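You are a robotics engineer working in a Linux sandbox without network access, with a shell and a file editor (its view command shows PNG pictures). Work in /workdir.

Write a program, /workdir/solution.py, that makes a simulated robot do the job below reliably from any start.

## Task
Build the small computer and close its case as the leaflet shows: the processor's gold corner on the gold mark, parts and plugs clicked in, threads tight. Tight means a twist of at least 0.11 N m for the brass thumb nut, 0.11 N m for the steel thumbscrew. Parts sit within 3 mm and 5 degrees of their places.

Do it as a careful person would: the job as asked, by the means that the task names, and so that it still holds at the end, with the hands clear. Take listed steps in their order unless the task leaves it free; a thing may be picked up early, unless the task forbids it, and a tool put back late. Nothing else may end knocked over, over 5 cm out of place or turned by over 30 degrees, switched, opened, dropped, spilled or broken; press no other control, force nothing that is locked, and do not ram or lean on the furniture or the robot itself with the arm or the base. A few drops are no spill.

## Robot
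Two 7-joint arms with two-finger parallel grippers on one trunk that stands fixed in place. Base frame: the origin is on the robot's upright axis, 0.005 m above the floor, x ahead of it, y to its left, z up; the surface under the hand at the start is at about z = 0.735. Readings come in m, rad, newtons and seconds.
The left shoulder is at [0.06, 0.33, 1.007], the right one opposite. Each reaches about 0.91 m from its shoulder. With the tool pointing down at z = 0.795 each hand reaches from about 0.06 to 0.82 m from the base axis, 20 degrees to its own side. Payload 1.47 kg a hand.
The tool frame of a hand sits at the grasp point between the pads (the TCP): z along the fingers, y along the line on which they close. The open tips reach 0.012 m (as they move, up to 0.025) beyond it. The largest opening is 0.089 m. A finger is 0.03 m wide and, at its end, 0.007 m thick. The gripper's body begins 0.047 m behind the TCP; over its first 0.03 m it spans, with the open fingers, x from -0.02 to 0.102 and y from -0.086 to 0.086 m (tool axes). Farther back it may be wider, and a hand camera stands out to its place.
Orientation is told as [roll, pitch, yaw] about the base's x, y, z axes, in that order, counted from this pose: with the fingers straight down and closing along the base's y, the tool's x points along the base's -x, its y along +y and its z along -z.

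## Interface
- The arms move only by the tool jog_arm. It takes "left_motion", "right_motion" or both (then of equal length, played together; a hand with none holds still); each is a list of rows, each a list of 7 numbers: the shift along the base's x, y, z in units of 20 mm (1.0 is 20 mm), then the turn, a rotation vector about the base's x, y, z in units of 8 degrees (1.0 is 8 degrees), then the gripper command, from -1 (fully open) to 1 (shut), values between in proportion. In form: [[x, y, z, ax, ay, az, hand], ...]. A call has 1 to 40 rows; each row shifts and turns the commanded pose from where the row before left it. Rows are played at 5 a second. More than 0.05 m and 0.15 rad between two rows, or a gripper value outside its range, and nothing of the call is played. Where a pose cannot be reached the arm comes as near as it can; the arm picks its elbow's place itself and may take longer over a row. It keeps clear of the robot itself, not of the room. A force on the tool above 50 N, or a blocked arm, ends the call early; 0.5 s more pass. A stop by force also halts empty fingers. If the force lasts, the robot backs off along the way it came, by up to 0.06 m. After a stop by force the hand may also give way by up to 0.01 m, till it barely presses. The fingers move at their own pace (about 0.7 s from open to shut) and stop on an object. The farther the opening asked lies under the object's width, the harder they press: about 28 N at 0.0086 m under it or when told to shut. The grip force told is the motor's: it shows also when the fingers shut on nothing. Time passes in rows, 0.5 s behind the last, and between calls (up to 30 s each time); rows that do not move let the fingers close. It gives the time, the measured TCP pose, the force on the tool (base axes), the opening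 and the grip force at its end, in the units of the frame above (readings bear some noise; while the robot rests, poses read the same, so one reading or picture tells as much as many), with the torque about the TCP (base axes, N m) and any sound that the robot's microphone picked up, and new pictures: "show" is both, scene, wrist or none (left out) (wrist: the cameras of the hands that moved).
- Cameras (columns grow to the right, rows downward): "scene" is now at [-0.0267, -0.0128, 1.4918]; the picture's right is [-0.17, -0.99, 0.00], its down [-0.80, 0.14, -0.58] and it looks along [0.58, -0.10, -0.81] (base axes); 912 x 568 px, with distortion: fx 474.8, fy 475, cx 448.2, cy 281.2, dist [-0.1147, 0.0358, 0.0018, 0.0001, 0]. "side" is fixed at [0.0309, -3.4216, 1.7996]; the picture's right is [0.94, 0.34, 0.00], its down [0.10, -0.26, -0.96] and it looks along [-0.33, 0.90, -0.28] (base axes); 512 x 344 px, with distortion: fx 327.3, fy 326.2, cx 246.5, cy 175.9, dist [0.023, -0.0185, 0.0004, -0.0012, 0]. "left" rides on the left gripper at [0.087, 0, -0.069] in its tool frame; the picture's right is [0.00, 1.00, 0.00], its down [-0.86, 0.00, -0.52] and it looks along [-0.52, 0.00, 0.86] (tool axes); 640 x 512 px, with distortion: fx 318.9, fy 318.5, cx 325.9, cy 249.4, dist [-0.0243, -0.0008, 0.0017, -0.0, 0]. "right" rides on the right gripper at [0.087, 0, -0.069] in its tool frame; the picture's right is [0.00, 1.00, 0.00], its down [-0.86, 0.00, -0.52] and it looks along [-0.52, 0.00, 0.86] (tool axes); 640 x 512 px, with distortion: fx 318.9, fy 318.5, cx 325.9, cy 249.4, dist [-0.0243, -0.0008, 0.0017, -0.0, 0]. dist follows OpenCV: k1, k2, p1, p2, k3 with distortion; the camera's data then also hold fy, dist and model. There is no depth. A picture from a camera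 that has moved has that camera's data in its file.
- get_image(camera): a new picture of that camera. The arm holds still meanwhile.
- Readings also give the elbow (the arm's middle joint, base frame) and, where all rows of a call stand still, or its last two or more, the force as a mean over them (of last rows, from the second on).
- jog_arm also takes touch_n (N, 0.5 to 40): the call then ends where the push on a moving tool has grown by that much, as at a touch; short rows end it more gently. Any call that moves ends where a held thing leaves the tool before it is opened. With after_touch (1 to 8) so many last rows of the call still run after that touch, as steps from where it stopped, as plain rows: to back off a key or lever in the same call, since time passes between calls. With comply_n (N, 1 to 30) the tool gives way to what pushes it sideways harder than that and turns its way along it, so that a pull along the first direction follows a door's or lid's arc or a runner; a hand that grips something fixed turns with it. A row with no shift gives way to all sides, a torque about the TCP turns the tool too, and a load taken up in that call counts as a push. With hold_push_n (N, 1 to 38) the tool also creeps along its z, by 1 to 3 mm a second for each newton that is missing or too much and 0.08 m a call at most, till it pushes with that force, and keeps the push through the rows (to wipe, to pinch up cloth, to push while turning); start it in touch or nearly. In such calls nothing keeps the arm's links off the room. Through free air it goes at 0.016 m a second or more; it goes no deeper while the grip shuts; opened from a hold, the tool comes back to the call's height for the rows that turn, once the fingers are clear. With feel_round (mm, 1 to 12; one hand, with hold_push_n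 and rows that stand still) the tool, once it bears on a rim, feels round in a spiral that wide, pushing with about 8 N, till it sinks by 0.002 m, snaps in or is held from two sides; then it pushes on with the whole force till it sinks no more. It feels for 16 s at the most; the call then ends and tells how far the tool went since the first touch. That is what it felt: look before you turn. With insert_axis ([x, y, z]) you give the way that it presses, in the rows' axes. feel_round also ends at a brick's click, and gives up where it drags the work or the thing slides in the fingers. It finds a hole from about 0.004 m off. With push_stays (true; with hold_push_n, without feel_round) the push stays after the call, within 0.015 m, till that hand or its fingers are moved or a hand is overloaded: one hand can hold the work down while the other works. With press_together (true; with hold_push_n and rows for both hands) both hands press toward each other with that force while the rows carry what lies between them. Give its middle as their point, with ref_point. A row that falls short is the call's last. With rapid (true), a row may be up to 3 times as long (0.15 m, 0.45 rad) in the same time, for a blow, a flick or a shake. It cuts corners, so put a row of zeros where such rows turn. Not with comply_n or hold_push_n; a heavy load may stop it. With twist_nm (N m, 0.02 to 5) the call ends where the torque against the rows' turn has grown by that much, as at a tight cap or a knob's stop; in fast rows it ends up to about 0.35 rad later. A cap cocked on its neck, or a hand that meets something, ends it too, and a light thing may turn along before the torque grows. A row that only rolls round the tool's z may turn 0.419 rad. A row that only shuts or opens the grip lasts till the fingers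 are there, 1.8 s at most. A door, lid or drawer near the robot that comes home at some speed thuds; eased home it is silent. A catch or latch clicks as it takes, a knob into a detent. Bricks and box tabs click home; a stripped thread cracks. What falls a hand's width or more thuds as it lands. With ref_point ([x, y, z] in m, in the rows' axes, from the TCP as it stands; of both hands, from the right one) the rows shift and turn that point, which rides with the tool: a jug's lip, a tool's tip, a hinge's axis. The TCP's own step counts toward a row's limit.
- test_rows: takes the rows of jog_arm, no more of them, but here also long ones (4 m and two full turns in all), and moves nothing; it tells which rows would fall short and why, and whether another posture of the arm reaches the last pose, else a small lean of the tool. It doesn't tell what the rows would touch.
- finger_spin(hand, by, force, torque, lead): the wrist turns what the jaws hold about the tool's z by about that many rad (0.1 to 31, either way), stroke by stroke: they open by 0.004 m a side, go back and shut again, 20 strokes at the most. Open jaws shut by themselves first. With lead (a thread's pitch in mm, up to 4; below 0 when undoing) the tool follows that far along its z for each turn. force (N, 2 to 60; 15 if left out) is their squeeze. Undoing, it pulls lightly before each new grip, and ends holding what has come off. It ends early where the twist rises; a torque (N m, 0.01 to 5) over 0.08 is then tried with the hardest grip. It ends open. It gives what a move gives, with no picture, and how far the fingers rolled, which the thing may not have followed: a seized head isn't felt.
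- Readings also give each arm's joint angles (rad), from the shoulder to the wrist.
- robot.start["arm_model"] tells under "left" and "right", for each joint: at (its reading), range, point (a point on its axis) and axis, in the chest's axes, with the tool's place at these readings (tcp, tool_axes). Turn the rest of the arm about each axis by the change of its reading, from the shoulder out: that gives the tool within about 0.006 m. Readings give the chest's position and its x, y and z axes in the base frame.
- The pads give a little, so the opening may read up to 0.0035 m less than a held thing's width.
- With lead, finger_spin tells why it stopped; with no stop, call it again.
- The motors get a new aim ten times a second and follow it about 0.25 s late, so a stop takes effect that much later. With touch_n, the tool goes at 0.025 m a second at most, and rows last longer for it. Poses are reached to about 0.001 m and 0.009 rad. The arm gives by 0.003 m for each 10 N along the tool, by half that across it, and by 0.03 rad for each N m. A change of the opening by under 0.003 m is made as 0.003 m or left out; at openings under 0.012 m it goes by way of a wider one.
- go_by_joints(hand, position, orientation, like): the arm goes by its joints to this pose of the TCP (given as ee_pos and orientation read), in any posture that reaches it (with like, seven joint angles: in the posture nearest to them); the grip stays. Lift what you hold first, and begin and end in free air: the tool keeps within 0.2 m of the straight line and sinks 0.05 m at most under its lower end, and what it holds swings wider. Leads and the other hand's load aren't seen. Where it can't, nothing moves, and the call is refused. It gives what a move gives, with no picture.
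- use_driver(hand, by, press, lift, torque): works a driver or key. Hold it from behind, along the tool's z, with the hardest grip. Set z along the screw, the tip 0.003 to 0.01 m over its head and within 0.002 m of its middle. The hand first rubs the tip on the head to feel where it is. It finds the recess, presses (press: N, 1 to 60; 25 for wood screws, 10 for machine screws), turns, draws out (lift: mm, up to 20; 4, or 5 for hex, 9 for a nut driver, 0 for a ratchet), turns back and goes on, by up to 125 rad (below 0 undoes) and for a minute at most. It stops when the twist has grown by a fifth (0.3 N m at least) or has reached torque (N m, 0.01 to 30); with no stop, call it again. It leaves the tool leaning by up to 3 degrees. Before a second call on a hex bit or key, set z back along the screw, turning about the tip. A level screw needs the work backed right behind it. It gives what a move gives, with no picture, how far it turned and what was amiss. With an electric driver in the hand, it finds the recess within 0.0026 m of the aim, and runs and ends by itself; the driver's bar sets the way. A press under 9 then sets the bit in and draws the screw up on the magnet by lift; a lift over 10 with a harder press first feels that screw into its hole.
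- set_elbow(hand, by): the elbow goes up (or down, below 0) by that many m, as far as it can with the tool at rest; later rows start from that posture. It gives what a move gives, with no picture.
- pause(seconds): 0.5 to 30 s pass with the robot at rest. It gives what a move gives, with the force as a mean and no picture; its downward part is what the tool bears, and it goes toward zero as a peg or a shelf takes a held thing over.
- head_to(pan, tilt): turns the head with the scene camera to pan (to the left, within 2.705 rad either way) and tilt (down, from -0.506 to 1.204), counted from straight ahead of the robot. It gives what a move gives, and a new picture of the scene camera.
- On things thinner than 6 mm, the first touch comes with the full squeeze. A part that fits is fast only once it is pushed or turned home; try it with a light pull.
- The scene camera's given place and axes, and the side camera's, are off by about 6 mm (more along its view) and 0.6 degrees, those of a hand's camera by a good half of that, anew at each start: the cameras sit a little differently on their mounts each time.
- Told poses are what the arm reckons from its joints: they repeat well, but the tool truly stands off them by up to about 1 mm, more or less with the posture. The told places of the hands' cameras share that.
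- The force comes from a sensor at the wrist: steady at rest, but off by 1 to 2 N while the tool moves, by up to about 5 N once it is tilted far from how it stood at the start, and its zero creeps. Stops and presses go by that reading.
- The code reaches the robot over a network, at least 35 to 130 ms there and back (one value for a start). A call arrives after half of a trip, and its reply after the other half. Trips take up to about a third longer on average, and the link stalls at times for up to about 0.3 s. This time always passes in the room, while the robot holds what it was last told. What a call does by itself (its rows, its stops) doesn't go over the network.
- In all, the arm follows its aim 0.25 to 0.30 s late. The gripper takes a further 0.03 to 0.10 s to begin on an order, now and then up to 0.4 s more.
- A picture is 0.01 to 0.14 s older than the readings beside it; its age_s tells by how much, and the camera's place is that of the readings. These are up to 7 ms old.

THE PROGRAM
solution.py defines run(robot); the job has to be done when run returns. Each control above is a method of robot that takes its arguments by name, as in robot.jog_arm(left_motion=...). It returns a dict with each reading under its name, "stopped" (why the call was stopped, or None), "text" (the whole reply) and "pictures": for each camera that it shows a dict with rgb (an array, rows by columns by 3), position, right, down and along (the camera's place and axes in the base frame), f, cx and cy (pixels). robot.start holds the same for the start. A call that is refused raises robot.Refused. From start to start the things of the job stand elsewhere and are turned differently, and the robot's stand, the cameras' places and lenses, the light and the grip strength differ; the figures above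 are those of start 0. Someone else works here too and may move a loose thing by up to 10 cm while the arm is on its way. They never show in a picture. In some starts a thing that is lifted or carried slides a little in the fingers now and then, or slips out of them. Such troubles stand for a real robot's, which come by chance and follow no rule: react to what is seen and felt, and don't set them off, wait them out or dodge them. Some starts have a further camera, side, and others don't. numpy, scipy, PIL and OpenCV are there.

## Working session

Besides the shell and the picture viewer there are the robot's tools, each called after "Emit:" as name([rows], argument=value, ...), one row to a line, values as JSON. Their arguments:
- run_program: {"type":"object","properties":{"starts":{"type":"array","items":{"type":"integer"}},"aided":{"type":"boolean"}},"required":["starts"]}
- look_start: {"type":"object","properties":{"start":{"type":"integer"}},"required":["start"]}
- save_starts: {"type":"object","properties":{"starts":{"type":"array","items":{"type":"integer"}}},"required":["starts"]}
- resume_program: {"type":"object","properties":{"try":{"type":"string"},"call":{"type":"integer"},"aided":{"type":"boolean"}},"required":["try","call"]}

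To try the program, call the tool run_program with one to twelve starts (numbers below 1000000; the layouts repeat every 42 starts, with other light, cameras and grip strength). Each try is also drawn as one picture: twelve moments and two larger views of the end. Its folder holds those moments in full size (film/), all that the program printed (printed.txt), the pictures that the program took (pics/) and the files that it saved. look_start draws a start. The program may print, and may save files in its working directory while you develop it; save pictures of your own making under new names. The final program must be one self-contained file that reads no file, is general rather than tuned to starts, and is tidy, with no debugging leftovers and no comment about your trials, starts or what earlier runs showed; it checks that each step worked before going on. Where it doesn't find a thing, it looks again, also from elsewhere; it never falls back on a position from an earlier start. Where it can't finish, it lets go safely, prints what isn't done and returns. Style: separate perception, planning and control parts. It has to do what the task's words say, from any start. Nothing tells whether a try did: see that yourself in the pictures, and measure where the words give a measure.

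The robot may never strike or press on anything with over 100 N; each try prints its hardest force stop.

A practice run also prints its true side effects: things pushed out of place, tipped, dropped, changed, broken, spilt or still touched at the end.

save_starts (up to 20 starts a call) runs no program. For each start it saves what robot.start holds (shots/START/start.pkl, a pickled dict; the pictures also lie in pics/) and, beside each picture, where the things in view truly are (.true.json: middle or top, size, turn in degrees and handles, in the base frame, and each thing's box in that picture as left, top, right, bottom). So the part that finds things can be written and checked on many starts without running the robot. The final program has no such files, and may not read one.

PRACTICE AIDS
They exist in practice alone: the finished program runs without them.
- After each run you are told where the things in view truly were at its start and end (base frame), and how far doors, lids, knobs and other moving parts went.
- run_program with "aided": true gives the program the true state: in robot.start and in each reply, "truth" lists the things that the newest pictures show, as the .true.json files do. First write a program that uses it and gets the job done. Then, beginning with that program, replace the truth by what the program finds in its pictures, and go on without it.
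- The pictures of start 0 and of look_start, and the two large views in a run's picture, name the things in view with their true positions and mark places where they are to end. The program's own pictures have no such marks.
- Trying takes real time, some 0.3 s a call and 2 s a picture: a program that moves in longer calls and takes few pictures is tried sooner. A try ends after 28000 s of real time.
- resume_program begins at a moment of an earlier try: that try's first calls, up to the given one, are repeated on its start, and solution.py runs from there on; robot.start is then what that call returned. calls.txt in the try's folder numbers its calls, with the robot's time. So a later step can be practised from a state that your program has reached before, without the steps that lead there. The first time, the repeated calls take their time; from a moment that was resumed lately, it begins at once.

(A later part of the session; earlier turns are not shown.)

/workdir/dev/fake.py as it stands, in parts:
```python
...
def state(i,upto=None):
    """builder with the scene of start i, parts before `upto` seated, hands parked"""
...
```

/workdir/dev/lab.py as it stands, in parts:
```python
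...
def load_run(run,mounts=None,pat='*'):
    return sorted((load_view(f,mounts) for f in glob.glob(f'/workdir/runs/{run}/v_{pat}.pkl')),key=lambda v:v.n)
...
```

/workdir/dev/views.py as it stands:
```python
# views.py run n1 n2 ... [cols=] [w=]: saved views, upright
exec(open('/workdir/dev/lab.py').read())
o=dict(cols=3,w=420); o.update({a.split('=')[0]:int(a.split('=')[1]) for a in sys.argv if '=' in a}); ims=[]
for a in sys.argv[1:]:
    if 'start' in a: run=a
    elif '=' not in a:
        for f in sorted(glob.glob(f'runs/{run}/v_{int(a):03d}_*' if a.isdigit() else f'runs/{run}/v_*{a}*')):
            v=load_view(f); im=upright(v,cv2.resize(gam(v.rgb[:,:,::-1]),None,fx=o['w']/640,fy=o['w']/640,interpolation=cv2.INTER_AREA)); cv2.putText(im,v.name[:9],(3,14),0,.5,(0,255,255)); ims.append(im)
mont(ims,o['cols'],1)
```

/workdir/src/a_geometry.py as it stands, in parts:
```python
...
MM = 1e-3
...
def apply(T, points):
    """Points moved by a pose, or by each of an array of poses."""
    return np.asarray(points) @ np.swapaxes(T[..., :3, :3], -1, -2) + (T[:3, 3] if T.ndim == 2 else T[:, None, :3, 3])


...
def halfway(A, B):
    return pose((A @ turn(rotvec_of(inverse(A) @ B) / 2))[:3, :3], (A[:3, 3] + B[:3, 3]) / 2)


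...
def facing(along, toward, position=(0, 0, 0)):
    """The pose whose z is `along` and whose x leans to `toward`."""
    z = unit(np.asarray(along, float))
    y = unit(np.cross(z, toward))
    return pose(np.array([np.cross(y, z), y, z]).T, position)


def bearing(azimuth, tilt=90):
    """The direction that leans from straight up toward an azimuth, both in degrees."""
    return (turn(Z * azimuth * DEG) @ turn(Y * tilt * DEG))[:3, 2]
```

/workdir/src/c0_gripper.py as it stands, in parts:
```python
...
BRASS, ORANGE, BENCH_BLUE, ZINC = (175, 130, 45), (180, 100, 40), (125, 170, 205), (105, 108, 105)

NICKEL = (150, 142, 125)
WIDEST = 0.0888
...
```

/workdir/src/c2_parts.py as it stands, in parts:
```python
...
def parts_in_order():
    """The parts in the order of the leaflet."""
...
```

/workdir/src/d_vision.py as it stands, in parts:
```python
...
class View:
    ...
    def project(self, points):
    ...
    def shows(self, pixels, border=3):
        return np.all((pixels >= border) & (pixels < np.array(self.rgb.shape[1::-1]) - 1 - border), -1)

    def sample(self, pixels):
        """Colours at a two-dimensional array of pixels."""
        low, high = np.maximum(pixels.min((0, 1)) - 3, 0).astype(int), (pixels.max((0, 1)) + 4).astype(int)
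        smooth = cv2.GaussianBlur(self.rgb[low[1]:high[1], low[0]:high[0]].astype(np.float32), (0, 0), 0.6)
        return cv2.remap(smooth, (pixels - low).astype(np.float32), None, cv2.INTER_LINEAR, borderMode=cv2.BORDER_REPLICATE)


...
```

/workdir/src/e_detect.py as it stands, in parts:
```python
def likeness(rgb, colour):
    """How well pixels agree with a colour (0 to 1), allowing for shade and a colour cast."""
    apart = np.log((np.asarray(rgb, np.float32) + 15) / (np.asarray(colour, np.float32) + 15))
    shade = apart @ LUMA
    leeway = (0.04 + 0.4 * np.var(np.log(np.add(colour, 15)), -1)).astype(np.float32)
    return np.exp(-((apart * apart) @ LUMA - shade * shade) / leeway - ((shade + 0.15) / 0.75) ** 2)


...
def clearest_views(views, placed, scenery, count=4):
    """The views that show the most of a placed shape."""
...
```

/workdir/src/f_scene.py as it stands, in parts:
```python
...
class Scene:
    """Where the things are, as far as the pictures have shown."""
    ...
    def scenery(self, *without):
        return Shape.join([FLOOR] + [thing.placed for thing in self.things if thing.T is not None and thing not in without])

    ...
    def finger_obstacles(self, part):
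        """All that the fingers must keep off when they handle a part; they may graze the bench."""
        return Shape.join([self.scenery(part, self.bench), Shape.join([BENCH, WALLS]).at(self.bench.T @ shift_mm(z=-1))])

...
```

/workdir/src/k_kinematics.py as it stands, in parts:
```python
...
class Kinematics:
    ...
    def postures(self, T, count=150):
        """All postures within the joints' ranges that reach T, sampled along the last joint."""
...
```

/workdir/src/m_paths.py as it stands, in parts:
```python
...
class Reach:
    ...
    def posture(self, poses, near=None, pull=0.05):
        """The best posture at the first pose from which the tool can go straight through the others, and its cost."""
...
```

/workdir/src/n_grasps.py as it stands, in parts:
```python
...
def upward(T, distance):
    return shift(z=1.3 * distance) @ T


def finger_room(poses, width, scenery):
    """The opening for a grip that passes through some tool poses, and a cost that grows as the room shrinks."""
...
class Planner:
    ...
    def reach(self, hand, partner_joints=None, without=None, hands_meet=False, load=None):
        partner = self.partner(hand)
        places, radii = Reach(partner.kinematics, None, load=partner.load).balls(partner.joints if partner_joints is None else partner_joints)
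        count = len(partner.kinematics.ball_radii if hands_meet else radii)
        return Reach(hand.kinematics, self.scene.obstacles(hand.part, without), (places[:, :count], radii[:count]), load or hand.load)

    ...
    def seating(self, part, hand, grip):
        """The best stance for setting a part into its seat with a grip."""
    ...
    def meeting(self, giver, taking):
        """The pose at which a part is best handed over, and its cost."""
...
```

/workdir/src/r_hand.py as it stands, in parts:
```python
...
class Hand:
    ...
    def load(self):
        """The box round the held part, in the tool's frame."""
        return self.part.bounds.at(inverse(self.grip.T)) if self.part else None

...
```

View /tmp/m.png

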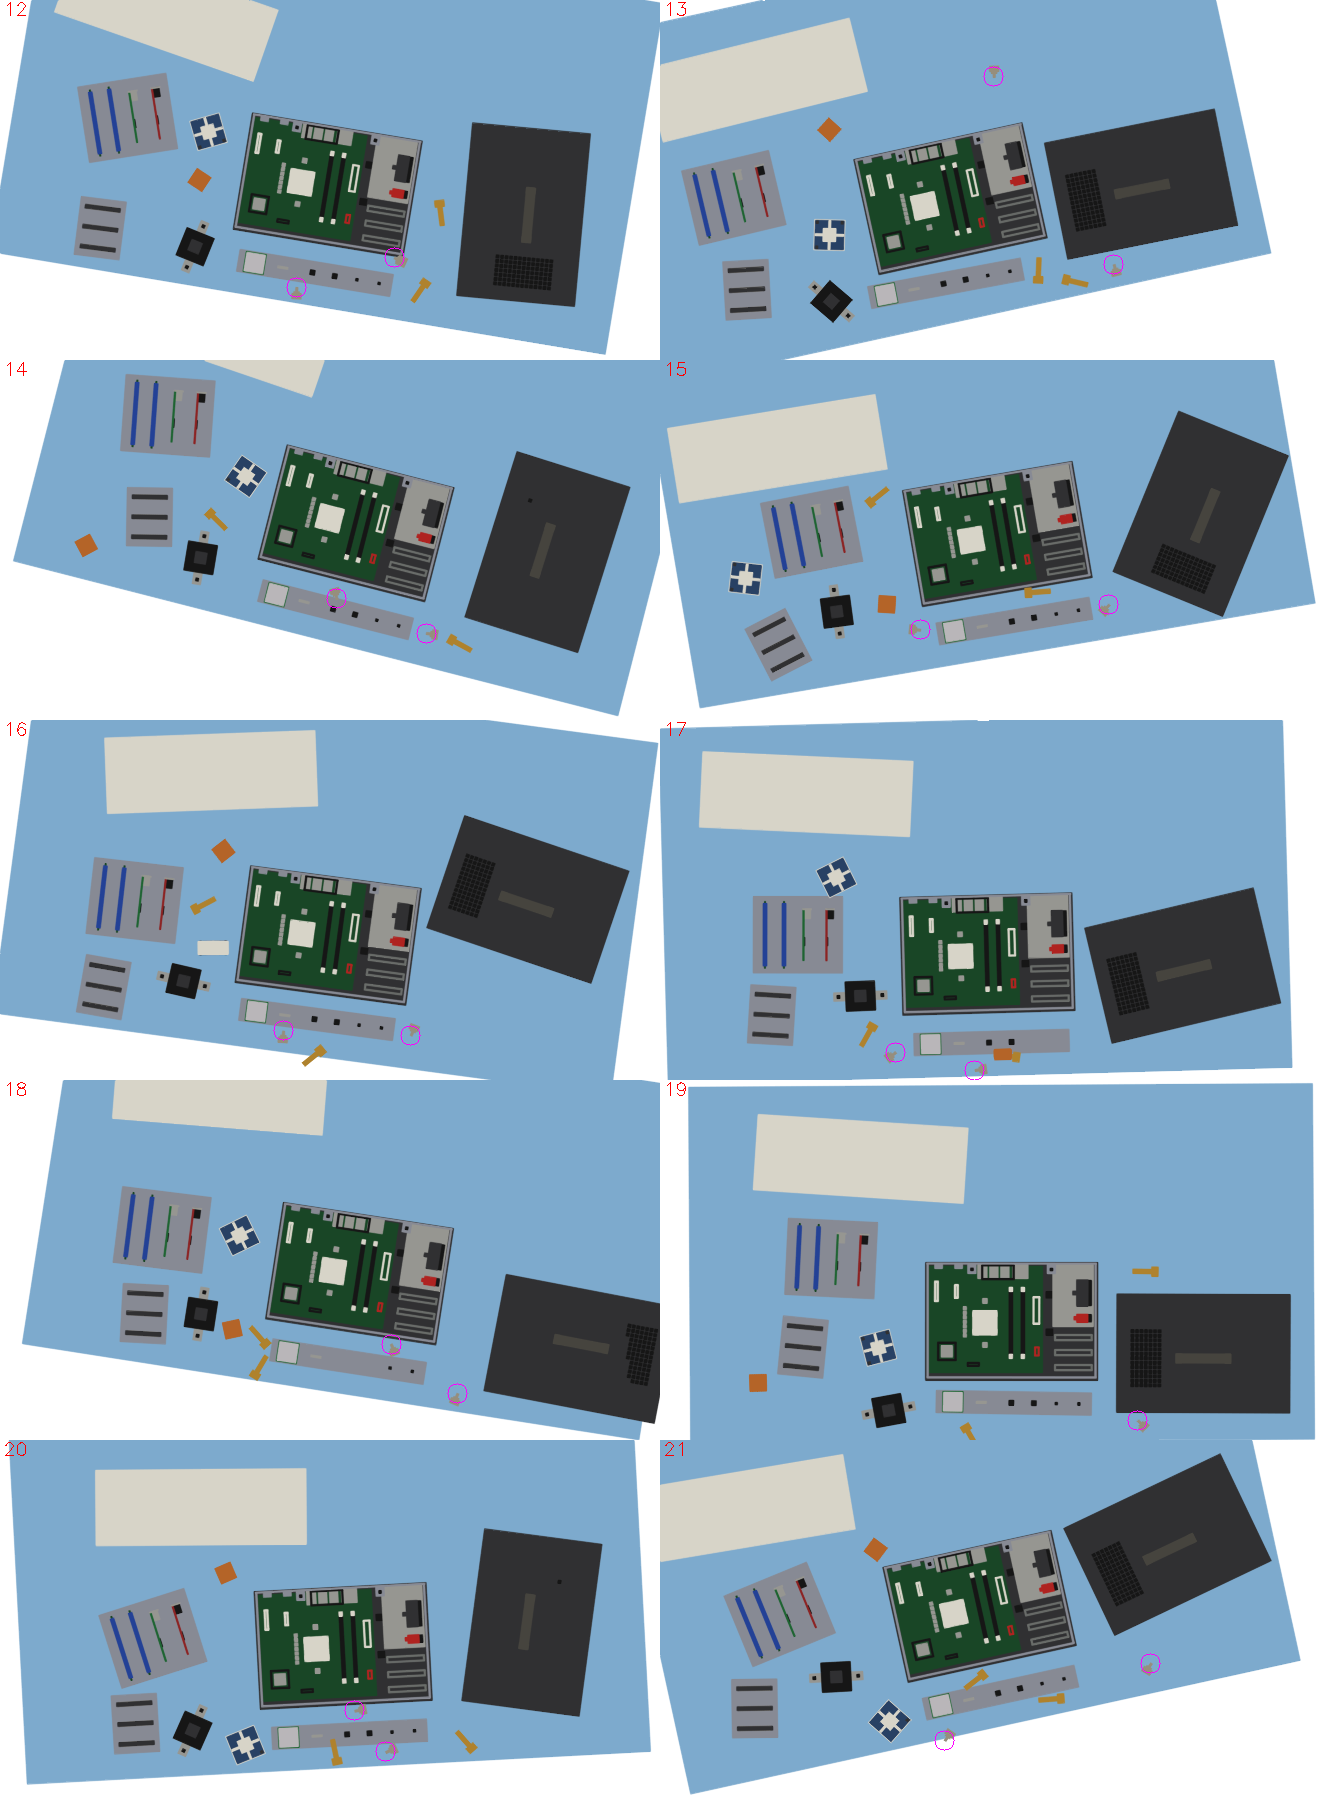

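```bash
cd /workdir && for i in 12 13 14 15 16 17 18 19 20 21; do echo -n "$i "; sed '/survey cpu/q' runs/016_start$i/log.txt | grep "^search" | grep -vE "leaflet" | sed -E 's/search (.*[a-z]) \((-?[0-9.]*) s([0-9.]*) c(-?[0-9.]*) n([0-9]*) [^)]*\).*/\1 \2/' | sed -E 's/\(.*//; s/(rear|front) thumb nut/nut/; s/(left|right) thumbscrew/scr/; s/ holder//; s/case //; s/heat //' | tr '\n' ' '; echo; done; grep -E "search (heat|left|right)|swept" runs/016_start17/log.txt | grep -B1 "heat" | cut -c1-200;  grep -E "search (left|right)" runs/016_start13/log.txt | cut -c1-200; sed -n 1,108p src/e_detect.py; sed -n 133,145p src/d_vision.py; cat dev/t_survey.py
```

```text
12 hood 0.72 tray 0.62 disk 0.50 card 0.44 cooler 0.67 cooler 0.10 fan 0.64 fan 0.11 sink 0.56 sink 0.45 nut 0.70 nut 0.20 nut 0.66 nut 0.20 scr 0.58 scr 0.52 scr 0.33 scr 0.52 
13 hood 0.76 tray 0.61 disk 0.44 card 0.39 cooler 0.59 cooler 0.11 fan 0.80 fan 0.18 sink 0.49 sink 0.49 nut 0.69 nut 0.23 nut 0.66 nut 0.22 scr 0.60 scr 0.38 scr 0.54 scr 0.33 
14 hood 0.57 tray 0.54 disk 0.53 card 0.36 cooler 0.61 cooler 0.10 fan 0.59 fan 0.10 sink 0.48 sink 0.45 nut 0.76 nut 0.22 nut 0.72 nut 0.18 scr 0.71 scr 0.46 scr 0.55 scr 0.36 
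15 hood 0.55 tray 0.47 disk 0.39 card 0.35 cooler 0.49 cooler 0.16 fan 0.46 fan 0.07 sink 0.45 sink 0.38 sink 0.24 sink 0.28 nut 0.55 nut 0.29 nut 0.53 nut 0.30 scr 0.65 scr 0.35 scr 0.46 scr 0.33 
16 hood 0.86 tray 0.52 disk 0.46 card 0.35 cooler 0.61 cooler 0.11 fan 0.10 fan 0.52 sink 0.52 sink 0.37 nut 0.71 nut 0.32 nut 0.45 nut 0.32 scr 0.63 scr 0.36 scr 0.43 scr 0.36 scr 0.35 
17 hood 0.62 tray 0.59 disk 0.43 card 0.35 cooler 0.50 cooler 0.12 fan 0.63 fan 0.08 sink 0.11 sink 0.27 sink 0.29 sink 0.13 nut 0.72 nut 0.28 nut 0.64 nut 0.28 scr 0.71 scr 0.36 scr 0.62 scr 0.30 
18 hood 0.71 tray 0.52 disk 0.47 card 0.35 cooler 0.63 cooler 0.16 fan 0.72 fan 0.13 sink 0.60 sink 0.45 nut 0.80 nut 0.27 nut 0.79 nut 0.27 scr 0.67 scr 0.48 scr 0.57 scr 0.42 
19 hood 0.78 tray 0.63 disk 0.43 card 0.38 cooler 0.53 cooler 0.13 fan 0.76 fan 0.17 sink 0.56 sink 0.37 nut 0.68 nut 0.26 nut 0.58 nut 0.21 scr 0.53 scr 0.28 scr 0.17 scr 0.17 scr 0.14 
20 hood 0.56 tray 0.64 disk 0.37 card 0.33 cooler 0.52 cooler 0.11 fan 0.66 fan 0.11 sink 0.40 sink 0.55 nut 0.79 nut 0.32 nut 0.66 nut 0.21 scr 0.64 scr 0.51 scr 0.58 scr 0.42 
21 hood 0.86 tray 0.60 disk 0.44 card 0.40 cooler 0.47 cooler 0.14 fan 0.80 fan 0.14 sink 0.44 sink 0.46 nut 0.76 nut 0.37 nut 0.74 nut 0.37 scr 0.63 scr 0.35 scr 0.60 scr 0.33 
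  swept [([581, 143], 0.07), ([262, -46], 0.06), ([729, 156], 0.06), ([393, 227], 0.05)]
search heat sink (0.11 s0.16 c0.38 n939 [260. -44.]) (0.08 s0.10 c0.53 n505 [730. 155.]) (0.08 s0.14 c0.24 n652 [582. 144.])
  swept [([581, 141], 0.16), ([412, 228], 0.12), ([246, -59], 0.12), ([725, 156], 0.1)]
search heat sink (0.27 s0.39 c0.39 n240 [246. -60.]) (0.14 s0.26 c0.24 n477 [416. 229.]) (0.11 s0.20 c0.25 n205 [581. 143.])
  swept [([729, 149], 0.11), ([250, -50], 0.11), ([581, 147], 0.11), ([417, 228], 0.1)]
search heat sink (0.29 s0.45 c0.34 n332 [252. -51.]) (0.20 s0.24 c0.52 n175 [729. 149.]) (0.07 s0.13 c0.23 n368 [583. 149.])
  swept [([258, -61], 0.09), ([402, 228], 0.07), ([734, 149], 0.07), ([575, 143], 0.07)]
search heat sink (0.13 s0.16 c0.53 n287 [734. 149.]) (0.08 s0.13 c0.35 n579 [259. -62.]) (0.06 s0.13 c0.19 n429 [403. 226.])
search left thumbscrew (0.60 s0.54 c0.81 n173 [ 381. -270.]) (0.54 s0.47 c0.84 n227 [777. -27.])
search left thumbscrew (0.38 s0.34 c0.81 n145 [ 379. -270.]) (0.33 s0.30 c0.80 n132 [782. -30.]) (0.17 s0.17 c0.69 n87 [775. 246.])
search right thumbscrew (0.54 s0.47 c0.84 n227 [777. -27.])
search right thumbscrew (0.33 s0.30 c0.80 n132 [782. -30.]) (0.17 s0.17 c0.69 n87 [775. 246.])
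def likeness(rgb, colour):
    """How well pixels agree with a colour (0 to 1), allowing for shade and a colour cast."""
    apart = np.log((np.asarray(rgb, np.float32) + 15) / (np.asarray(colour, np.float32) + 15))
    shade = apart @ LUMA
    leeway = (0.04 + 0.4 * np.var(np.log(np.add(colour, 15)), -1)).astype(np.float32)
    return np.exp(-((apart * apart) @ LUMA - shade * shade) / leeway - ((shade + 0.15) / 0.75) ** 2)


def kinship(rgb, shape):
    """How much more pixels look like a shape than like the bench."""
    return np.max([likeness(rgb, colour) for colour in np.unique(shape.colour[shape.hard], axis=0)], 0) - likeness(rgb, BENCH_BLUE)


def colour_agreement(placed, views, scenery):
    """How well the pictures show a placed shape's colours where it should be in sight."""
    random = np.random.default_rng(0)
    volume = np.prod(placed.half + MM, 1)
    solids = random.choice(len(placed), 80, p=volume / volume.sum())
    points = placed.centre[solids] + np.einsum("nij,nj->ni", placed.R[solids], placed.half[solids] * random.uniform(-0.8, 0.8, (80, 3)))
    agreement = [np.zeros(1)]
    for view in views:
        index, pixels = Shape.join([placed, scenery, view.blinds]).cast(view.eye, unit(points - view.eye))[1], view.project(points)
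        seen = view.shows(pixels) & (index >= 0) & (index < len(placed))
        if seen.any():
            agreement.append(likeness(view.sample(pixels[None, seen])[0], placed.colour[index[seen]]))
    return np.concatenate(agreement).mean()


def clearest_views(views, placed, scenery, count=4):
    """The views that show the most of a placed shape."""
    corners = placed.bounds().corners()
    points = 0.6 * corners + 0.4 * corners.mean(0)

    def worth(view):
        depth = np.linalg.norm(points - view.eye, axis=1)
        free = Shape.join([scenery, view.blinds]).cast(view.eye, unit(points - view.eye))[0] > depth - 0.01
        return np.mean(free * view.shows(view.project(points)) / depth)

    ranked = sorted(((worth(view), i) for i, view in enumerate(views)), reverse=True)
    return [views[i] for value, i in ranked[:count] if value > 0]


def colour_spots(shape, radius, grid, views, hiding, count):
    """The points of an even, level grid at which a round patch of a shape's colours stands out most from the bench."""
    total, weight = np.zeros((2, *grid.shape[:2]))
    for view in views:
        clear = np.ones(view.rgb.shape[:2], np.uint8)
        for corners in Shape.join([view.blinds, hiding]).corners().reshape(-1, 8, 3):
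            if np.mean(apply(inverse(view.T), corners)[:, 2]) > 0.012:
                cv2.fillConvexPoly(clear, cv2.convexHull(view.project(corners).astype(np.int32)), 0)
        pixels = view.project(grid).astype(np.float32)
        seen = cv2.remap(cv2.erode(clear, np.ones((3, 3))), pixels, None, cv2.INTER_NEAREST) > 0
        rgb, steep = cv2.remap(view.rgb, pixels, None, cv2.INTER_LINEAR)[seen], unit(view.eye - grid[seen])[:, 2] ** 8
        total[seen] += steep * kinship(rgb, shape)
        weight[seen] += steep
    cells = radius / np.linalg.norm(grid[0, 1] - grid[0, 0])
    value, seen = total / (weight + 1e-6), (weight > 1e-4).astype(float)
    around = ndimage.uniform_filter(value, int(6 * cells)) / (ndimage.uniform_filter(seen, int(6 * cells)) + 1e-6)
    score = ndimage.gaussian_filter((value - around) * seen, 0.6 * cells, mode="constant")
    is_peak = (score == ndimage.maximum_filter(score, int(3 * cells))) & (score > 0.05)
    log("  spots", [((p[:2] * 1e3).astype(int).tolist(), round(s, 2)) for s, p in sorted(zip(score[is_peak], grid[is_peak]), key=lambda a: -a[0])[:count]])  #DEV
    return grid[is_peak][np.argsort(-score[is_peak])[:count]]


def edge_field(rgb, shape, blur):
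    """For each pixel: the doubled direction across the edge there, and the way toward a shape's colours."""
    logs = np.log(rgb.astype(np.float32) + 15)
    dx, dy = (cv2.Sobel(logs, cv2.CV_32F, *order, scale=1 / 8) for order in ((1, 0), (0, 1)))
    xx, yy, xy = (cv2.GaussianBlur(product @ LUMA, (0, 0), 0.6) for product in (dx * dx, dy * dy, dx * dy))
    energy = xx + yy + 0.06 ** 2
    directions = np.dstack([(xx - yy) / energy, 2 * xy / energy, *np.gradient(4 * kinship(rgb, shape))[::-1]]).astype(np.float32)
    return cv2.GaussianBlur(directions, (0, 0), blur) - cv2.GaussianBlur(directions, (0, 0), 4 * blur)


def sweep(shape, guess, reach, leeway, views, scenery):
    """The best score and pose among all level shifts (up to reach) and turns (up to leeway degrees) of a shape."""
    placed = shape.at(guess)
    middle, radius = placed.bounds().centre[0], np.linalg.norm(placed.bounds().half[0, :2])
    chosen = clearest_views(views, placed, scenery, 4 if radius > 0.1 else 2)
    pixel = min((np.linalg.norm(view.eye - middle) / view.K[0, 0] for view in chosen), default=MM)
    step = max(1.5 * pixel, reach / 25, min(radius / 15, 0.003))
    ticks = np.linspace(-reach, reach, 1 + 2 * int(np.ceil(reach / step)))
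    offsets, placed = np.array([(x, y, 0) for x in ticks for y in ticks]), placed[placed.radius > radius / 25]
    fields, best = [], (0.0, guess)
    for view in chosen:
        around = np.maximum(view.project(middle + Shape.CORNERS * (placed.bounds().radius[0] + reach + 5 * step)), 0).astype(int)
        window = np.s_[around[:, 1].min():around[:, 1].max() + 9, around[:, 0].min():around[:, 0].max() + 9]
        fields.append(np.zeros((*view.rgb.shape[:2], 4), np.float32))
        fields[-1][window] = edge_field(view.rgb[window], shape, 0.4 * step / pixel)
    for heading in np.arange(15 - leeway, leeway, 30) * DEG:
        turned = shift(*middle) @ turn(Z * heading) @ shift(*-middle)
        edges = [Edges(view, placed.at(turned), scenery, 2 + 0.15 * radius / pixel) for view in chosen]
        edges = [(e, field) for e, field in zip(edges, fields) if len(e.points)]
        count = int(np.ceil(30 * DEG * radius / step / 1.2))
        for angle in ((np.arange(count) + 0.5) / count - 0.5) * 30 * DEG:
            further, score = shift(*middle) @ turn(Z * angle) @ shift(*-middle), np.zeros(len(offsets))
            for e, field in edges:
                pixels = e.view.project(offsets[:, None] + apply(further, e.points)).astype(np.float32)
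                across = np.arctan2(e.normal[:, 1], e.normal[:, 0]) - angle
                expected = np.c_[e.weight * np.cos(2 * across), e.weight * np.sin(2 * across),
                                 e.inward * np.cos(across), e.inward * np.sin(across)].astype(np.float32)
                score += cv2.remap(field, pixels, None, cv2.INTER_LINEAR).reshape(len(offsets), -1) @ expected.ravel()
            score /= 20 + sum(e.weight.sum() for e, _ in edges)
            if score.max() > best[0]:
                best = score.max(), shift(*offsets[score.argmax()]) @ further @ turned @ guess
    return sweep(shape, best[1], 0.025, 15, views, scenery) if reach > 0.08 else best


class Fit:
    """A fitted pose; support is the share of the expected edges that the pictures show in place."""
    T: np.ndarray
    support: float = 0.0
    count: int = 0
    covariance: np.ndarray = None
    colour: float = 0.0

    @property
    def merit(self):
        return self.support * (0.3 + self.colour) * min(1, self.count / 80)


exec(open('/workdir/dev/lab.py').read())
cv2.setNumThreads(1)
RUNS={int(r.split('start')[1]):os.path.basename(r) for r in sorted(glob.glob('runs/00[68]_*'))}
for i in map(int,sys.argv[1:]):
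    M,C=pickle.load(open(f'runs/{RUNS[i]}/cal.pkl','rb')); V=load_run(RUNS[i],M); print('== start',i)
    S=Scene(parts_in_order()); t=time.time(); S.find_case(load_run(RUNS[i])[:1] if 0 else [v for v in load_run(RUNS[i],None,'*left_survey')][:1]); print('case err',tw(C,S.case.T) if S.case.T is not None else None,round(time.time()-t)); S.case.T=C; t=time.time()
    S.find_fixtures(V); t1=time.time(); loose=[p for p in S.parts if p.T is None]; [S.find_loose(p,V) for p in sorted(loose,key=lambda p:-np.prod(p.bounds.half)) if not p.home and p is not S.hood]
    print('time',round(t1-t),round(time.time()-t1),'leaflet',pp(inverse(C)@S.leaflet.T)[[0,1,5]],'missing',[p.name for p in S.things if p.T is None])
    ims=[]
    for p in [p for p in loose if p.pitch or p.name=='case fan']+[S.hood]:
        if p.T is None: ims.append(np.zeros((9,9,3),np.uint8)); continue
        v=clearest_views(V,p.placed,S.scenery(p),1)[0]; ims.append(overlay(v,p.placed,S.scenery(p),size=150))
    mont(ims,6,1,f'/tmp/s{i}.png')
    pickle.dump([th.T for th in S.things],open(f'runs/{RUNS[i]}/found.pkl','wb'))
```

```bash
cd /workdir && cat dev/lab.py | cut -c1-260; ls runs/016_start17/v_*survey* | sed 's/.*v_//; s/_survey.pkl//' | tr '\n' ' '; grep -B2 "search heat" runs/016_start17/log.txt | head -1; python3 dev/views.py 016_start17 left_survey cols=4 w=330
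```

```text
import glob,os,sys,pickle,time
os.makedirs('/tmp/t',exist_ok=True); os.chdir('/tmp/t')
for _f in sorted(glob.glob('/workdir/src/*.py'))+['/workdir/dev/devlog.py']: exec(compile(open(_f).read(),_f,'exec'))
os.chdir('/workdir'); sys.path.insert(0,'/workdir/dev')
from tools import mont
np.set_printoptions(precision=2,suppress=True,linewidth=200,legacy='1.25')
log=print
def load_view(f,mounts=None):
    d=pickle.load(open(f,'rb')); v=View.__new__(View); v.__dict__.update(d); v.blinds=Shape(*d['blinds']); v.mount=np.eye(4) if mounts is None else mounts[v.side]; v.name=os.path.basename(f)[2:-4]; v.n=int(v.name.split('_')[0]); return v
def load_run(run,mounts=None,pat='*'):
    return sorted((load_view(f,mounts) for f in glob.glob(f'/workdir/runs/{run}/v_{pat}.pkl')),key=lambda v:v.n)
def gam(im,g=0.7): return (255*(im/255.)**g).astype(np.uint8)
def upright(v,im):
    d=v.T[2,:2] if v.T[2,2]>-0.95 else v.T[0,:2]
    if abs(d[1])>abs(d[0]): return np.ascontiguousarray(im if d[1]<0 else im[::-1,::-1])
    return np.ascontiguousarray(np.rot90(im,1 if d[0]>0 else -1))
def onz(v,uv,z):
    n=cv2.undistortPoints(np.array(uv,float).reshape(-1,1,2),v.K,v.dist).reshape(-1,2); r=np.c_[n,np.ones(len(n))]@v.T[:3,:3].T
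    return v.eye+r*((z-v.eye[2])/r[:,2])[:,None]
def overlay(v,S,scenery,scale=3,g=0.7,crop=None,pad=8,size=None,dots=True):
    e=Edges(v,S,scenery,2.5)
    if not len(e.points): crop=crop or (0,0,640,512)
    x0,y0,x1,y1=crop or (*np.maximum(e.pixels.min(0)-pad,0).astype(int),*(e.pixels.max(0)+pad).astype(int))
    if size: scale=size/max(x1-x0,y1-y0)
    im=cv2.resize(gam(v.rgb[y0:y1,x0:x1,::-1],g),None,fx=scale,fy=scale,interpolation=cv2.INTER_CUBIC)
    if len(e.points) and dots:
        pl,st=peaks(e.response(3)); ok=(st*(abs(pl)<0.8)).max(1)>0.4
        for q,o in zip((e.pixels-(x0,y0)+.5)*scale-.5,ok): cv2.circle(im,tuple((q*8).astype(int)),7 if scale>1.5 else 3,(255,255,0) if o else (255,0,255),-1,cv2.LINE_8,3)
    return upright(v,im)
004_left 006_left 008_left 010_left 012_left 014_left 017_left 020_left 022_left 024_left 029_right 032_right 034_right 036_right 039_right 042_right 045_right 047_right 049_right   spots [([247, -65], 0.49), ([306, 217], 0.46), ([742, 151], 0.45), ([413, 232], 0.4), ([581, 141], 0.29)]
```

View /tmp/m.png

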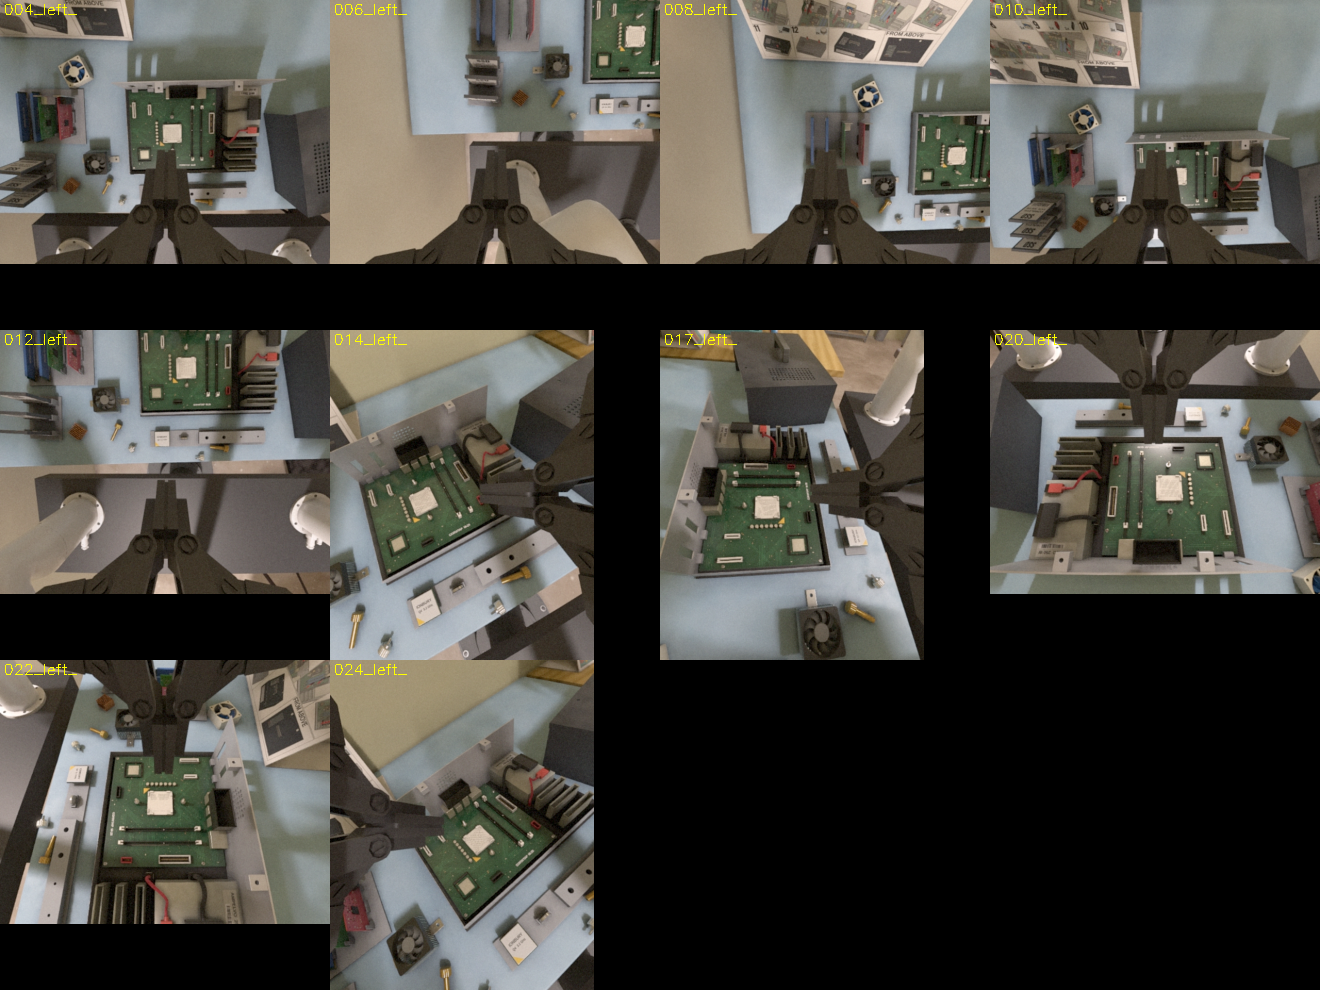

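```bash
cd /workdir && cat > /tmp/t2.py <<'E'
exec(open('/workdir/dev/lab.py').read())
run='016_start17'; M,F=pickle.load(open('known/17.pkl','rb')); V=load_run(run,M,'*survey'); S=Scene(parts_in_order())
for t,T in zip(S.things,F): t.T=T
p=[p for p in S.parts if 'sink' in p.name][0]
for v in V:
    px=v.project(np.array([[.293+dx,.325+dy,.75] for dx in(-.006,0,.006) for dy in (-.006,0,.006)]))
    if v.shows(px).all():
        c=v.sample(px[None])[0]; print(v.name,c.mean(0),likeness(c,ORANGE).mean().round(2),likeness(c,BENCH_BLUE).mean().round(2))
for i in (12,13,14,15,16,18,19,20,21):
    M,F=pickle.load(open(f'known/{i}.pkl','rb')); V=load_run(f'016_start{i}',M,'*survey')
    for t,T in zip(S.things,F): t.T=T
    for v in clearest_views(V,p.placed,S.scenery(p),2):
        px=v.project(apply(p.T,np.array([[dx,dy,.016] for dx in np.linspace(-.008,.008,7) for dy in np.linspace(-.008,.008,7)])))
        c=v.sample(px[None])[0]; print(i,v.name,c.mean(0).round(),likeness(c,ORANGE).mean().round(2),likeness(c,(135,70,30)).mean().round(2),'b',likeness(c,BRASS).mean().round(2))
E
python3 /tmp/t2.py
```

```text
004_left_survey [41.47 18.86  5.32] 0.14 0.0
006_left_survey [47.47 23.31  6.38] 0.21 0.0
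008_left_survey [21.77 17.32 10.86] 0.07 0.01
010_left_survey [40.58 19.09  5.77] 0.14 0.0
012_left_survey [57.94 30.03 10.94] 0.34 0.0
020_left_survey [48.65 23.78  8.15] 0.22 0.0
022_left_survey [49.55 23.7   7.93] 0.23 0.0
034_right_survey [62.54 36.04  7.22] 0.39 0.0
042_right_survey [60.25 33.44  5.53] 0.35 0.0
045_right_survey [60.93 34.77  7.16] 0.38 0.0
12 017_left_survey [60. 34. 10.] 0.37 0.58 b 0.27
12 023_left_survey [64. 38. 13.] 0.43 0.68 b 0.32
13 012_left_survey [85. 49. 15.] 0.65 0.87 b 0.51
13 010_left_survey [110.  65.  16.] 0.8 0.86 b 0.68
14 006_left_survey [94. 56. 19.] 0.74 0.9 b 0.6
14 008_left_survey [76. 50. 32.] 0.53 0.71 b 0.42
15 018_left_survey [95. 60. 25.] 0.69 0.81 b 0.59
15 024_left_survey [86. 50. 12.] 0.58 0.71 b 0.48
16 010_left_survey [62. 37. 10.] 0.41 0.68 b 0.3
16 008_left_survey [60. 34. 12.] 0.39 0.66 b 0.27
18 017_left_survey [112.  71.  47.] 0.52 0.58 b 0.45
18 014_left_survey [69. 37. 13.] 0.46 0.68 b 0.33
19 007_left_survey [82. 52. 14.] 0.63 0.81 b 0.52
19 010_left_survey [84. 57. 30.] 0.64 0.79 b 0.54
20 010_left_survey [88. 52. 17.] 0.71 0.92 b 0.56
20 008_left_survey [94. 54. 14.] 0.71 0.88 b 0.56
21 011_left_survey [79. 49. 12.] 0.6 0.8 b 0.48
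21 018_left_survey [56. 34.  8.] 0.35 0.58 b 0.26
```

```bash
cd /workdir && sed -i 's/^HEAT_SINK = .*/HEAT_SINK = Shape.of(box(32, 32, (0, 4), COPPER), *(box(32, span(y, 1.4), (4, 19.7), COPPER) for y in np.linspace(-15.3, 15.3, 8)))/' src/c1_shapes.py && sed -i 's/^NICKEL = (150, 142, 125)/NICKEL, COPPER = (150, 142, 125), (105, 60, 20)/' src/c0_gripper.py && cat > /tmp/t1.py <<'E'
exec(open('/workdir/dev/lab.py').read()); exec(open('/workdir/dev/fake.py').read())
log=lambda *a:None; log_call=lambda *a:None
for i in range(22):
  o='%2d'%i
  for name in('rear thumb','power plug','hood','left thumbs','right thumbs'):
    B,S,P,p=state(i,name); o+=' | '+name[:5]
    for h in B.hands:
        c=min([s.cost for s in (P.seating(p,h,g) for g in p.grips[:2]) if s],default=np.inf); o+=' %.1f'%c
        if 'thumbs' in name: o+='(%d)'%(1e3*np.linalg.norm(((S.case.T@p.seat)[:3,3]-h.kinematics.shoulder)[:2]))
  print(o)
K=B.hands[0].kinematics
for lean in (0,3,6,10,15,23):
    print(lean,[max(d for d in range(600,900,2) if len(K.postures(facing(-bearing(180-25,lean),X,K.shoulder*(1,1,0)+bearing(-25)*d*MM+z*Z)))) for z in (.8,.89,.92,1.03)])
print(K.low,K.high)
E
python3 /tmp/t1.py
```

```text
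 0 | rear  0.7 0.7 | power 2.2 2.3 | hood 0.2 0.2 | left  inf(697) 1.1(690) | right inf(754) 0.8(597)
 1 | rear  0.7 0.7 | power 2.3 2.1 | hood 0.2 0.2 | left  1.0(684) 0.8(639) | right inf(762) 0.8(560)
 2 | rear  1.2 0.8 | power inf 1.8 | hood inf 0.2 | left  inf(743) inf(748) | right inf(839) inf(708)
 3 | rear  0.8 0.7 | power inf 2.1 | hood 0.2 0.2 | left  0.8(562) inf(694) | right 0.8(651) 0.8(616)
 4 | rear  0.7 0.8 | power 2.7 1.9 | hood 0.2 0.2 | left  0.8(625) inf(744) | right inf(725) inf(696)
 5 | rear  0.8 0.9 | power 2.7 inf | hood inf 0.2 | left  inf(740) inf(762) | right inf(800) 0.9(682)
 6 | rear  0.7 0.7 | power 2.2 2.3 | hood 0.2 0.2 | left  0.8(649) 0.8(667) | right inf(713) 0.8(572)
 7 | rear  0.7 0.7 | power 2.6 1.9 | hood 0.2 0.2 | left  0.8(630) inf(701) | right inf(726) 0.8(643)
 8 | rear  0.9 inf | power 2.5 inf | hood inf 0.8 | left  inf(755) inf(792) | right inf(794) inf(696)
 9 | rear  0.7 0.7 | power inf 1.9 | hood 0.2 0.2 | left  0.8(630) 0.8(667) | right inf(738) 0.8(623)
10 | rear  0.7 0.7 | power 2.8 1.9 | hood 0.2 0.2 | left  0.8(634) inf(708) | right inf(738) 0.8(663)
11 | rear  0.7 0.8 | power 2.2 2.4 | hood 0.2 0.2 | left  0.8(666) inf(727) | right inf(725) 0.8(635)
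12 | rear  0.7 0.7 | power 2.2 2.4 | hood 0.2 0.2 | left  0.8(668) inf(713) | right inf(728) 0.8(620)
13 | rear  0.8 0.8 | power inf 2.1 | hood 0.2 0.2 | left  0.8(573) inf(735) | right 0.9(666) 0.9(671)
14 | rear  0.9 0.7 | power 2.4 2.4 | hood inf 0.2 | left  inf(742) inf(723) | right inf(795) 0.8(634)
15 | rear  0.7 0.7 | power 2.7 1.9 | hood 0.2 0.2 | left  0.8(658) inf(718) | right inf(758) 0.9(671)
16 | rear  0.7 0.7 | power 2.2 2.3 | hood 0.2 0.2 | left  0.8(611) 0.8(662) | right 0.9(681) 0.8(567)
17 | rear  0.8 0.7 | power inf 2.2 | hood 0.2 0.2 | left  0.8(559) 0.8(634) | right 0.8(652) 0.8(553)
18 | rear  0.7 0.7 | power 2.2 2.2 | hood 0.2 0.2 | left  0.9(682) 0.8(667) | right inf(755) 0.8(585)
19 | rear  0.7 0.7 | power inf 2.2 | hood 0.2 0.2 | left  0.8(574) 0.8(594) | right 0.9(674) 0.8(517)
20 | rear  0.7 0.7 | power 2.6 2.0 | hood 0.2 0.2 | left  0.8(620) 0.8(661) | right inf(715) 0.8(595)
21 | rear  0.7 0.8 | power 2.7 1.9 | hood 0.2 0.2 | left  0.8(653) inf(749) | right inf(752) inf(703)
0 [722, 710, 704, 666]
3 [736, 724, 718, 680]
6 [748, 738, 732, 694]
10 [766, 756, 750, 714]
15 [786, 778, 772, 738]
23 [814, 810, 804, 776]
[-3.05 -2.02 -3.05 -0.05 -3.05 -1.66 -3.05] [3.05 2.06 3.05 2.85 3.05 3.11 3.05]
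```

```bash
cd /workdir && cat > /tmp/t1.py <<'E'
exec(open('/workdir/dev/lab.py').read()); exec(open('/workdir/dev/fake.py').read())
log=lambda *a:None; log_call=lambda *a:None
for r in (12,15,20):
    for v in load_run(f'016_start{r}',None,'*left_power*')[:2]: print(r,v.name,v.q)
for i in (2,3,9,10,13,17,19):
    B,S,P,p=state(i,'power'); h=B.hands[0]; K=h.kinematics; r=P.reach(h,P.parked[B.hands[1]],p); print('==',i)
    for gi,g in enumerate(p.grips):
        a,b=S.case.T@p.meeting@g.T,S.case.T@p.seat@g.T
        room=finger_room([b,upward(b,.02),a],g.width,S.finger_obstacles(p))[1]
        if np.isfinite(room):
            q,c=r.posture([a,halfway(a,b),b]); q2,c2=r.posture([b,halfway(a,b),a]); print(gi,round(room,1),q,q2,round(c,2), r.posture([a])[0])
E
python3 /tmp/t1.py
```

```text
12 286_left_power-plug [-0.56  1.3   1.26  1.9  -0.43  0.47 -2.77]
12 299_left_power-plug [ 0.14  0.9   0.77  1.41 -0.66  1.09 -2.28]
15 183_left_power-plug [-0.38  1.1   1.09  1.93 -0.18  0.07 -2.67]
15 194_left_power-plug [ 0.37  0.96  0.48  1.14 -0.43  1.14 -2.12]
20 133_left_power-plug [-0.44  1.09  1.15  2.1  -0.23  0.04 -2.69]
20 145_left_power-plug [ 0.37  0.79  0.5   1.46 -0.41  1.   -2.12]
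== 2
0 1.3 None None inf [0.55 0.97 0.02 1.23 1.3  0.71 2.85]
4 1.3 [ 0.22  1.06  0.46  1.48 -0.87 -0.27 -1.62] [ 0.81  1.04 -0.15  1.05 -0.21  0.82 -2.15] 0.78 [ 0.5   1.06 -0.04  1.25 -1.32 -0.48 -0.8 ]
5 1.3 [ 0.22  1.06  0.45  1.48 -0.88 -0.27  1.54] [ 0.84  1.04 -0.2   1.05 -0.16  0.81  0.96] 0.78 [ 0.48  1.06  0.    1.26 -1.33 -0.46  2.32]
== 3
0 1.3 [-0.41  1.19  1.22  1.63  2.79 -0.43  0.55] [ 0.4   1.3   0.98  0.72  2.2  -1.42  1.09] 1.48 [ 1.01  0.49 -0.56  2.09  1.76  0.94  2.4 ]
4 1.3 [ 0.01  0.65  0.53  2.38 -0.43 -0.7  -2.07] [ 1.07  0.44 -0.37  2.1  -0.34  0.39 -1.99] 0.76 [ 0.41  0.59  0.06  2.33 -0.63 -0.81 -1.7 ]
5 1.3 [-0.01  0.66  0.56  2.38 -0.42 -0.69  1.05] [ 1.04  0.44 -0.35  2.1  -0.36  0.39  1.17] 0.76 [ 0.43  0.59  0.03  2.33 -0.64 -0.81  1.46]
== 9
0 1.3 [ 0.42  1.01  0.02  1.36 -1.68 -0.73 -0.55] [ 0.71  0.86  0.01  1.3  -0.01  0.98 -2.23] inf [ 0.82  0.68 -0.22  1.75  1.78  0.69  2.52]
4 1.3 [ 0.37  0.81  0.38  2.02 -0.17 -0.61 -2.07] [ 1.13  0.77 -0.41  1.64 -0.09  0.59 -2.03] 0.97 [ 0.63  0.78  0.01  1.99 -0.41 -0.66 -1.66]
5 1.3 [ 0.35  0.81  0.4   2.02 -0.16 -0.61  1.05] [ 1.12  0.76 -0.39  1.63 -0.11  0.59  1.13] 0.97 [ 0.62  0.78  0.03  1.99 -0.4  -0.65  1.46]
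== 10
0 1.3 [-0.32  1.08  1.05  1.9  -0.05  0.02 -2.73] [ 0.58  0.83  0.1   1.3  -0.09  1.01 -2.23] 0.96 [0.2  0.69 0.47 1.76 1.42 0.41 2.56]
4 1.3 [ 0.18  0.79  0.5   2.05 -0.18 -0.56 -2.15] [ 1.01  0.71 -0.34  1.66 -0.17  0.59 -2.03] 0.93 [ 0.51  0.74  0.04  2.   -0.51 -0.63 -1.62]
5 1.3 [ 0.19  0.79  0.49  2.05 -0.19 -0.56  1.  ] [ 0.99  0.7  -0.32  1.66 -0.2   0.6   1.13] 0.93 [ 0.52  0.74  0.02  2.   -0.52 -0.63  1.54]
== 13
0 1.3 [ 0.49  0.46 -0.05  2.04  1.67  0.72  2.4 ] [ 0.57  0.57  0.    1.74 -0.    0.83 -2.36] inf [ 0.49  0.46 -0.05  2.04  1.67  0.72  2.4 ]
4 1.3 [-0.02  0.66  0.51  2.33 -0.37 -0.68 -2.07] [ 1.03  0.5  -0.42  2.03 -0.25  0.42 -2.03] 0.8 [ 0.4   0.61  0.01  2.28 -0.6  -0.79 -1.66]
5 1.3 [-0.01  0.66  0.49  2.32 -0.38 -0.69  1.09] [ 1.06  0.5  -0.45  2.03 -0.21  0.42  1.09] 0.8 [ 0.37  0.61  0.04  2.28 -0.59 -0.78  1.46]
== 17
0 1.3 [-0.29  1.18  1.18  1.64  2.81 -0.38  0.55] [ 0.55  1.32  0.91  0.66  2.25 -1.4   1.09] 1.6 [ 0.94  0.48 -0.33  2.09  1.77  0.83  2.36]
4 1.3 [ 0.17  0.69  0.51  2.36 -0.35 -0.74 -2.11] [ 1.28  0.5  -0.47  2.09 -0.22  0.37 -2.03] 0.77 [ 0.56  0.63  0.05  2.32 -0.54 -0.83 -1.74]
5 1.3 [ 0.19  0.68  0.49  2.36 -0.36 -0.74  1.05] [ 1.27  0.5  -0.46  2.09 -0.24  0.37  1.13] 0.77 [ 0.58  0.63  0.03  2.32 -0.55 -0.83  1.41]
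== 19
0 1.3 [ 0.72  0.87 -0.27  1.73 -1.4  -0.96 -0.84] [ 0.86  0.63 -0.03  1.7   0.02  0.81 -2.32] inf [ 0.76  0.51 -0.03  2.    1.75  0.68  2.36]
4 1.3 [ 0.34  0.72  0.46  2.28 -0.26 -0.73 -2.11] [ 1.39  0.6  -0.51  1.98 -0.09  0.42 -2.07] 0.83 [ 0.68  0.67  0.05  2.25 -0.46 -0.79 -1.74]
5 1.3 [ 0.35  0.72  0.45  2.28 -0.27 -0.73  1.05] [ 1.38  0.59 -0.49  1.98 -0.12  0.42  1.09] 0.83 [ 0.7   0.67  0.03  2.24 -0.46 -0.8   1.41]
```

```bash
cd /workdir && ls runs/016_start19/v_*survey* | sed 's/.*v_//; s/_survey.pkl//' | tr '\n' ' '; grep -B2 "search right thumbs" runs/016_start19/log.txt | head -3; python3 dev/views.py 016_start19 $(ls runs/016_start19/v_*survey* | sed 's/.*v_//; s/_.*//' | sed -n '2p;5p;11p;12p;13p;14p') cols=3 w=500
```

```text
004_left 007_left 010_left 012_left 014_left 016_left 019_left 022_left 024_left 026_left 031_right 034_right 036_right 038_right 041_right 043_right 046_right 048_right 051_right   spots [([724, 38], 0.35), ([684, 124], 0.32), ([766, 32], 0.3), ([429, 189], 0.29), ([662, 229], 0.24)]
  swept [([720, 32], 0.09), ([429, 182], 0.08), ([754, 34], 0.07), ([676, 231], 0.07)]
search right thumbscrew (0.17 s0.16 c0.76 n121 [755.  35.]) (0.14 s0.15 c0.64 n117 [719.  32.]) (0.12 s0.15 c0.51 n188 [430. 181.])
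```

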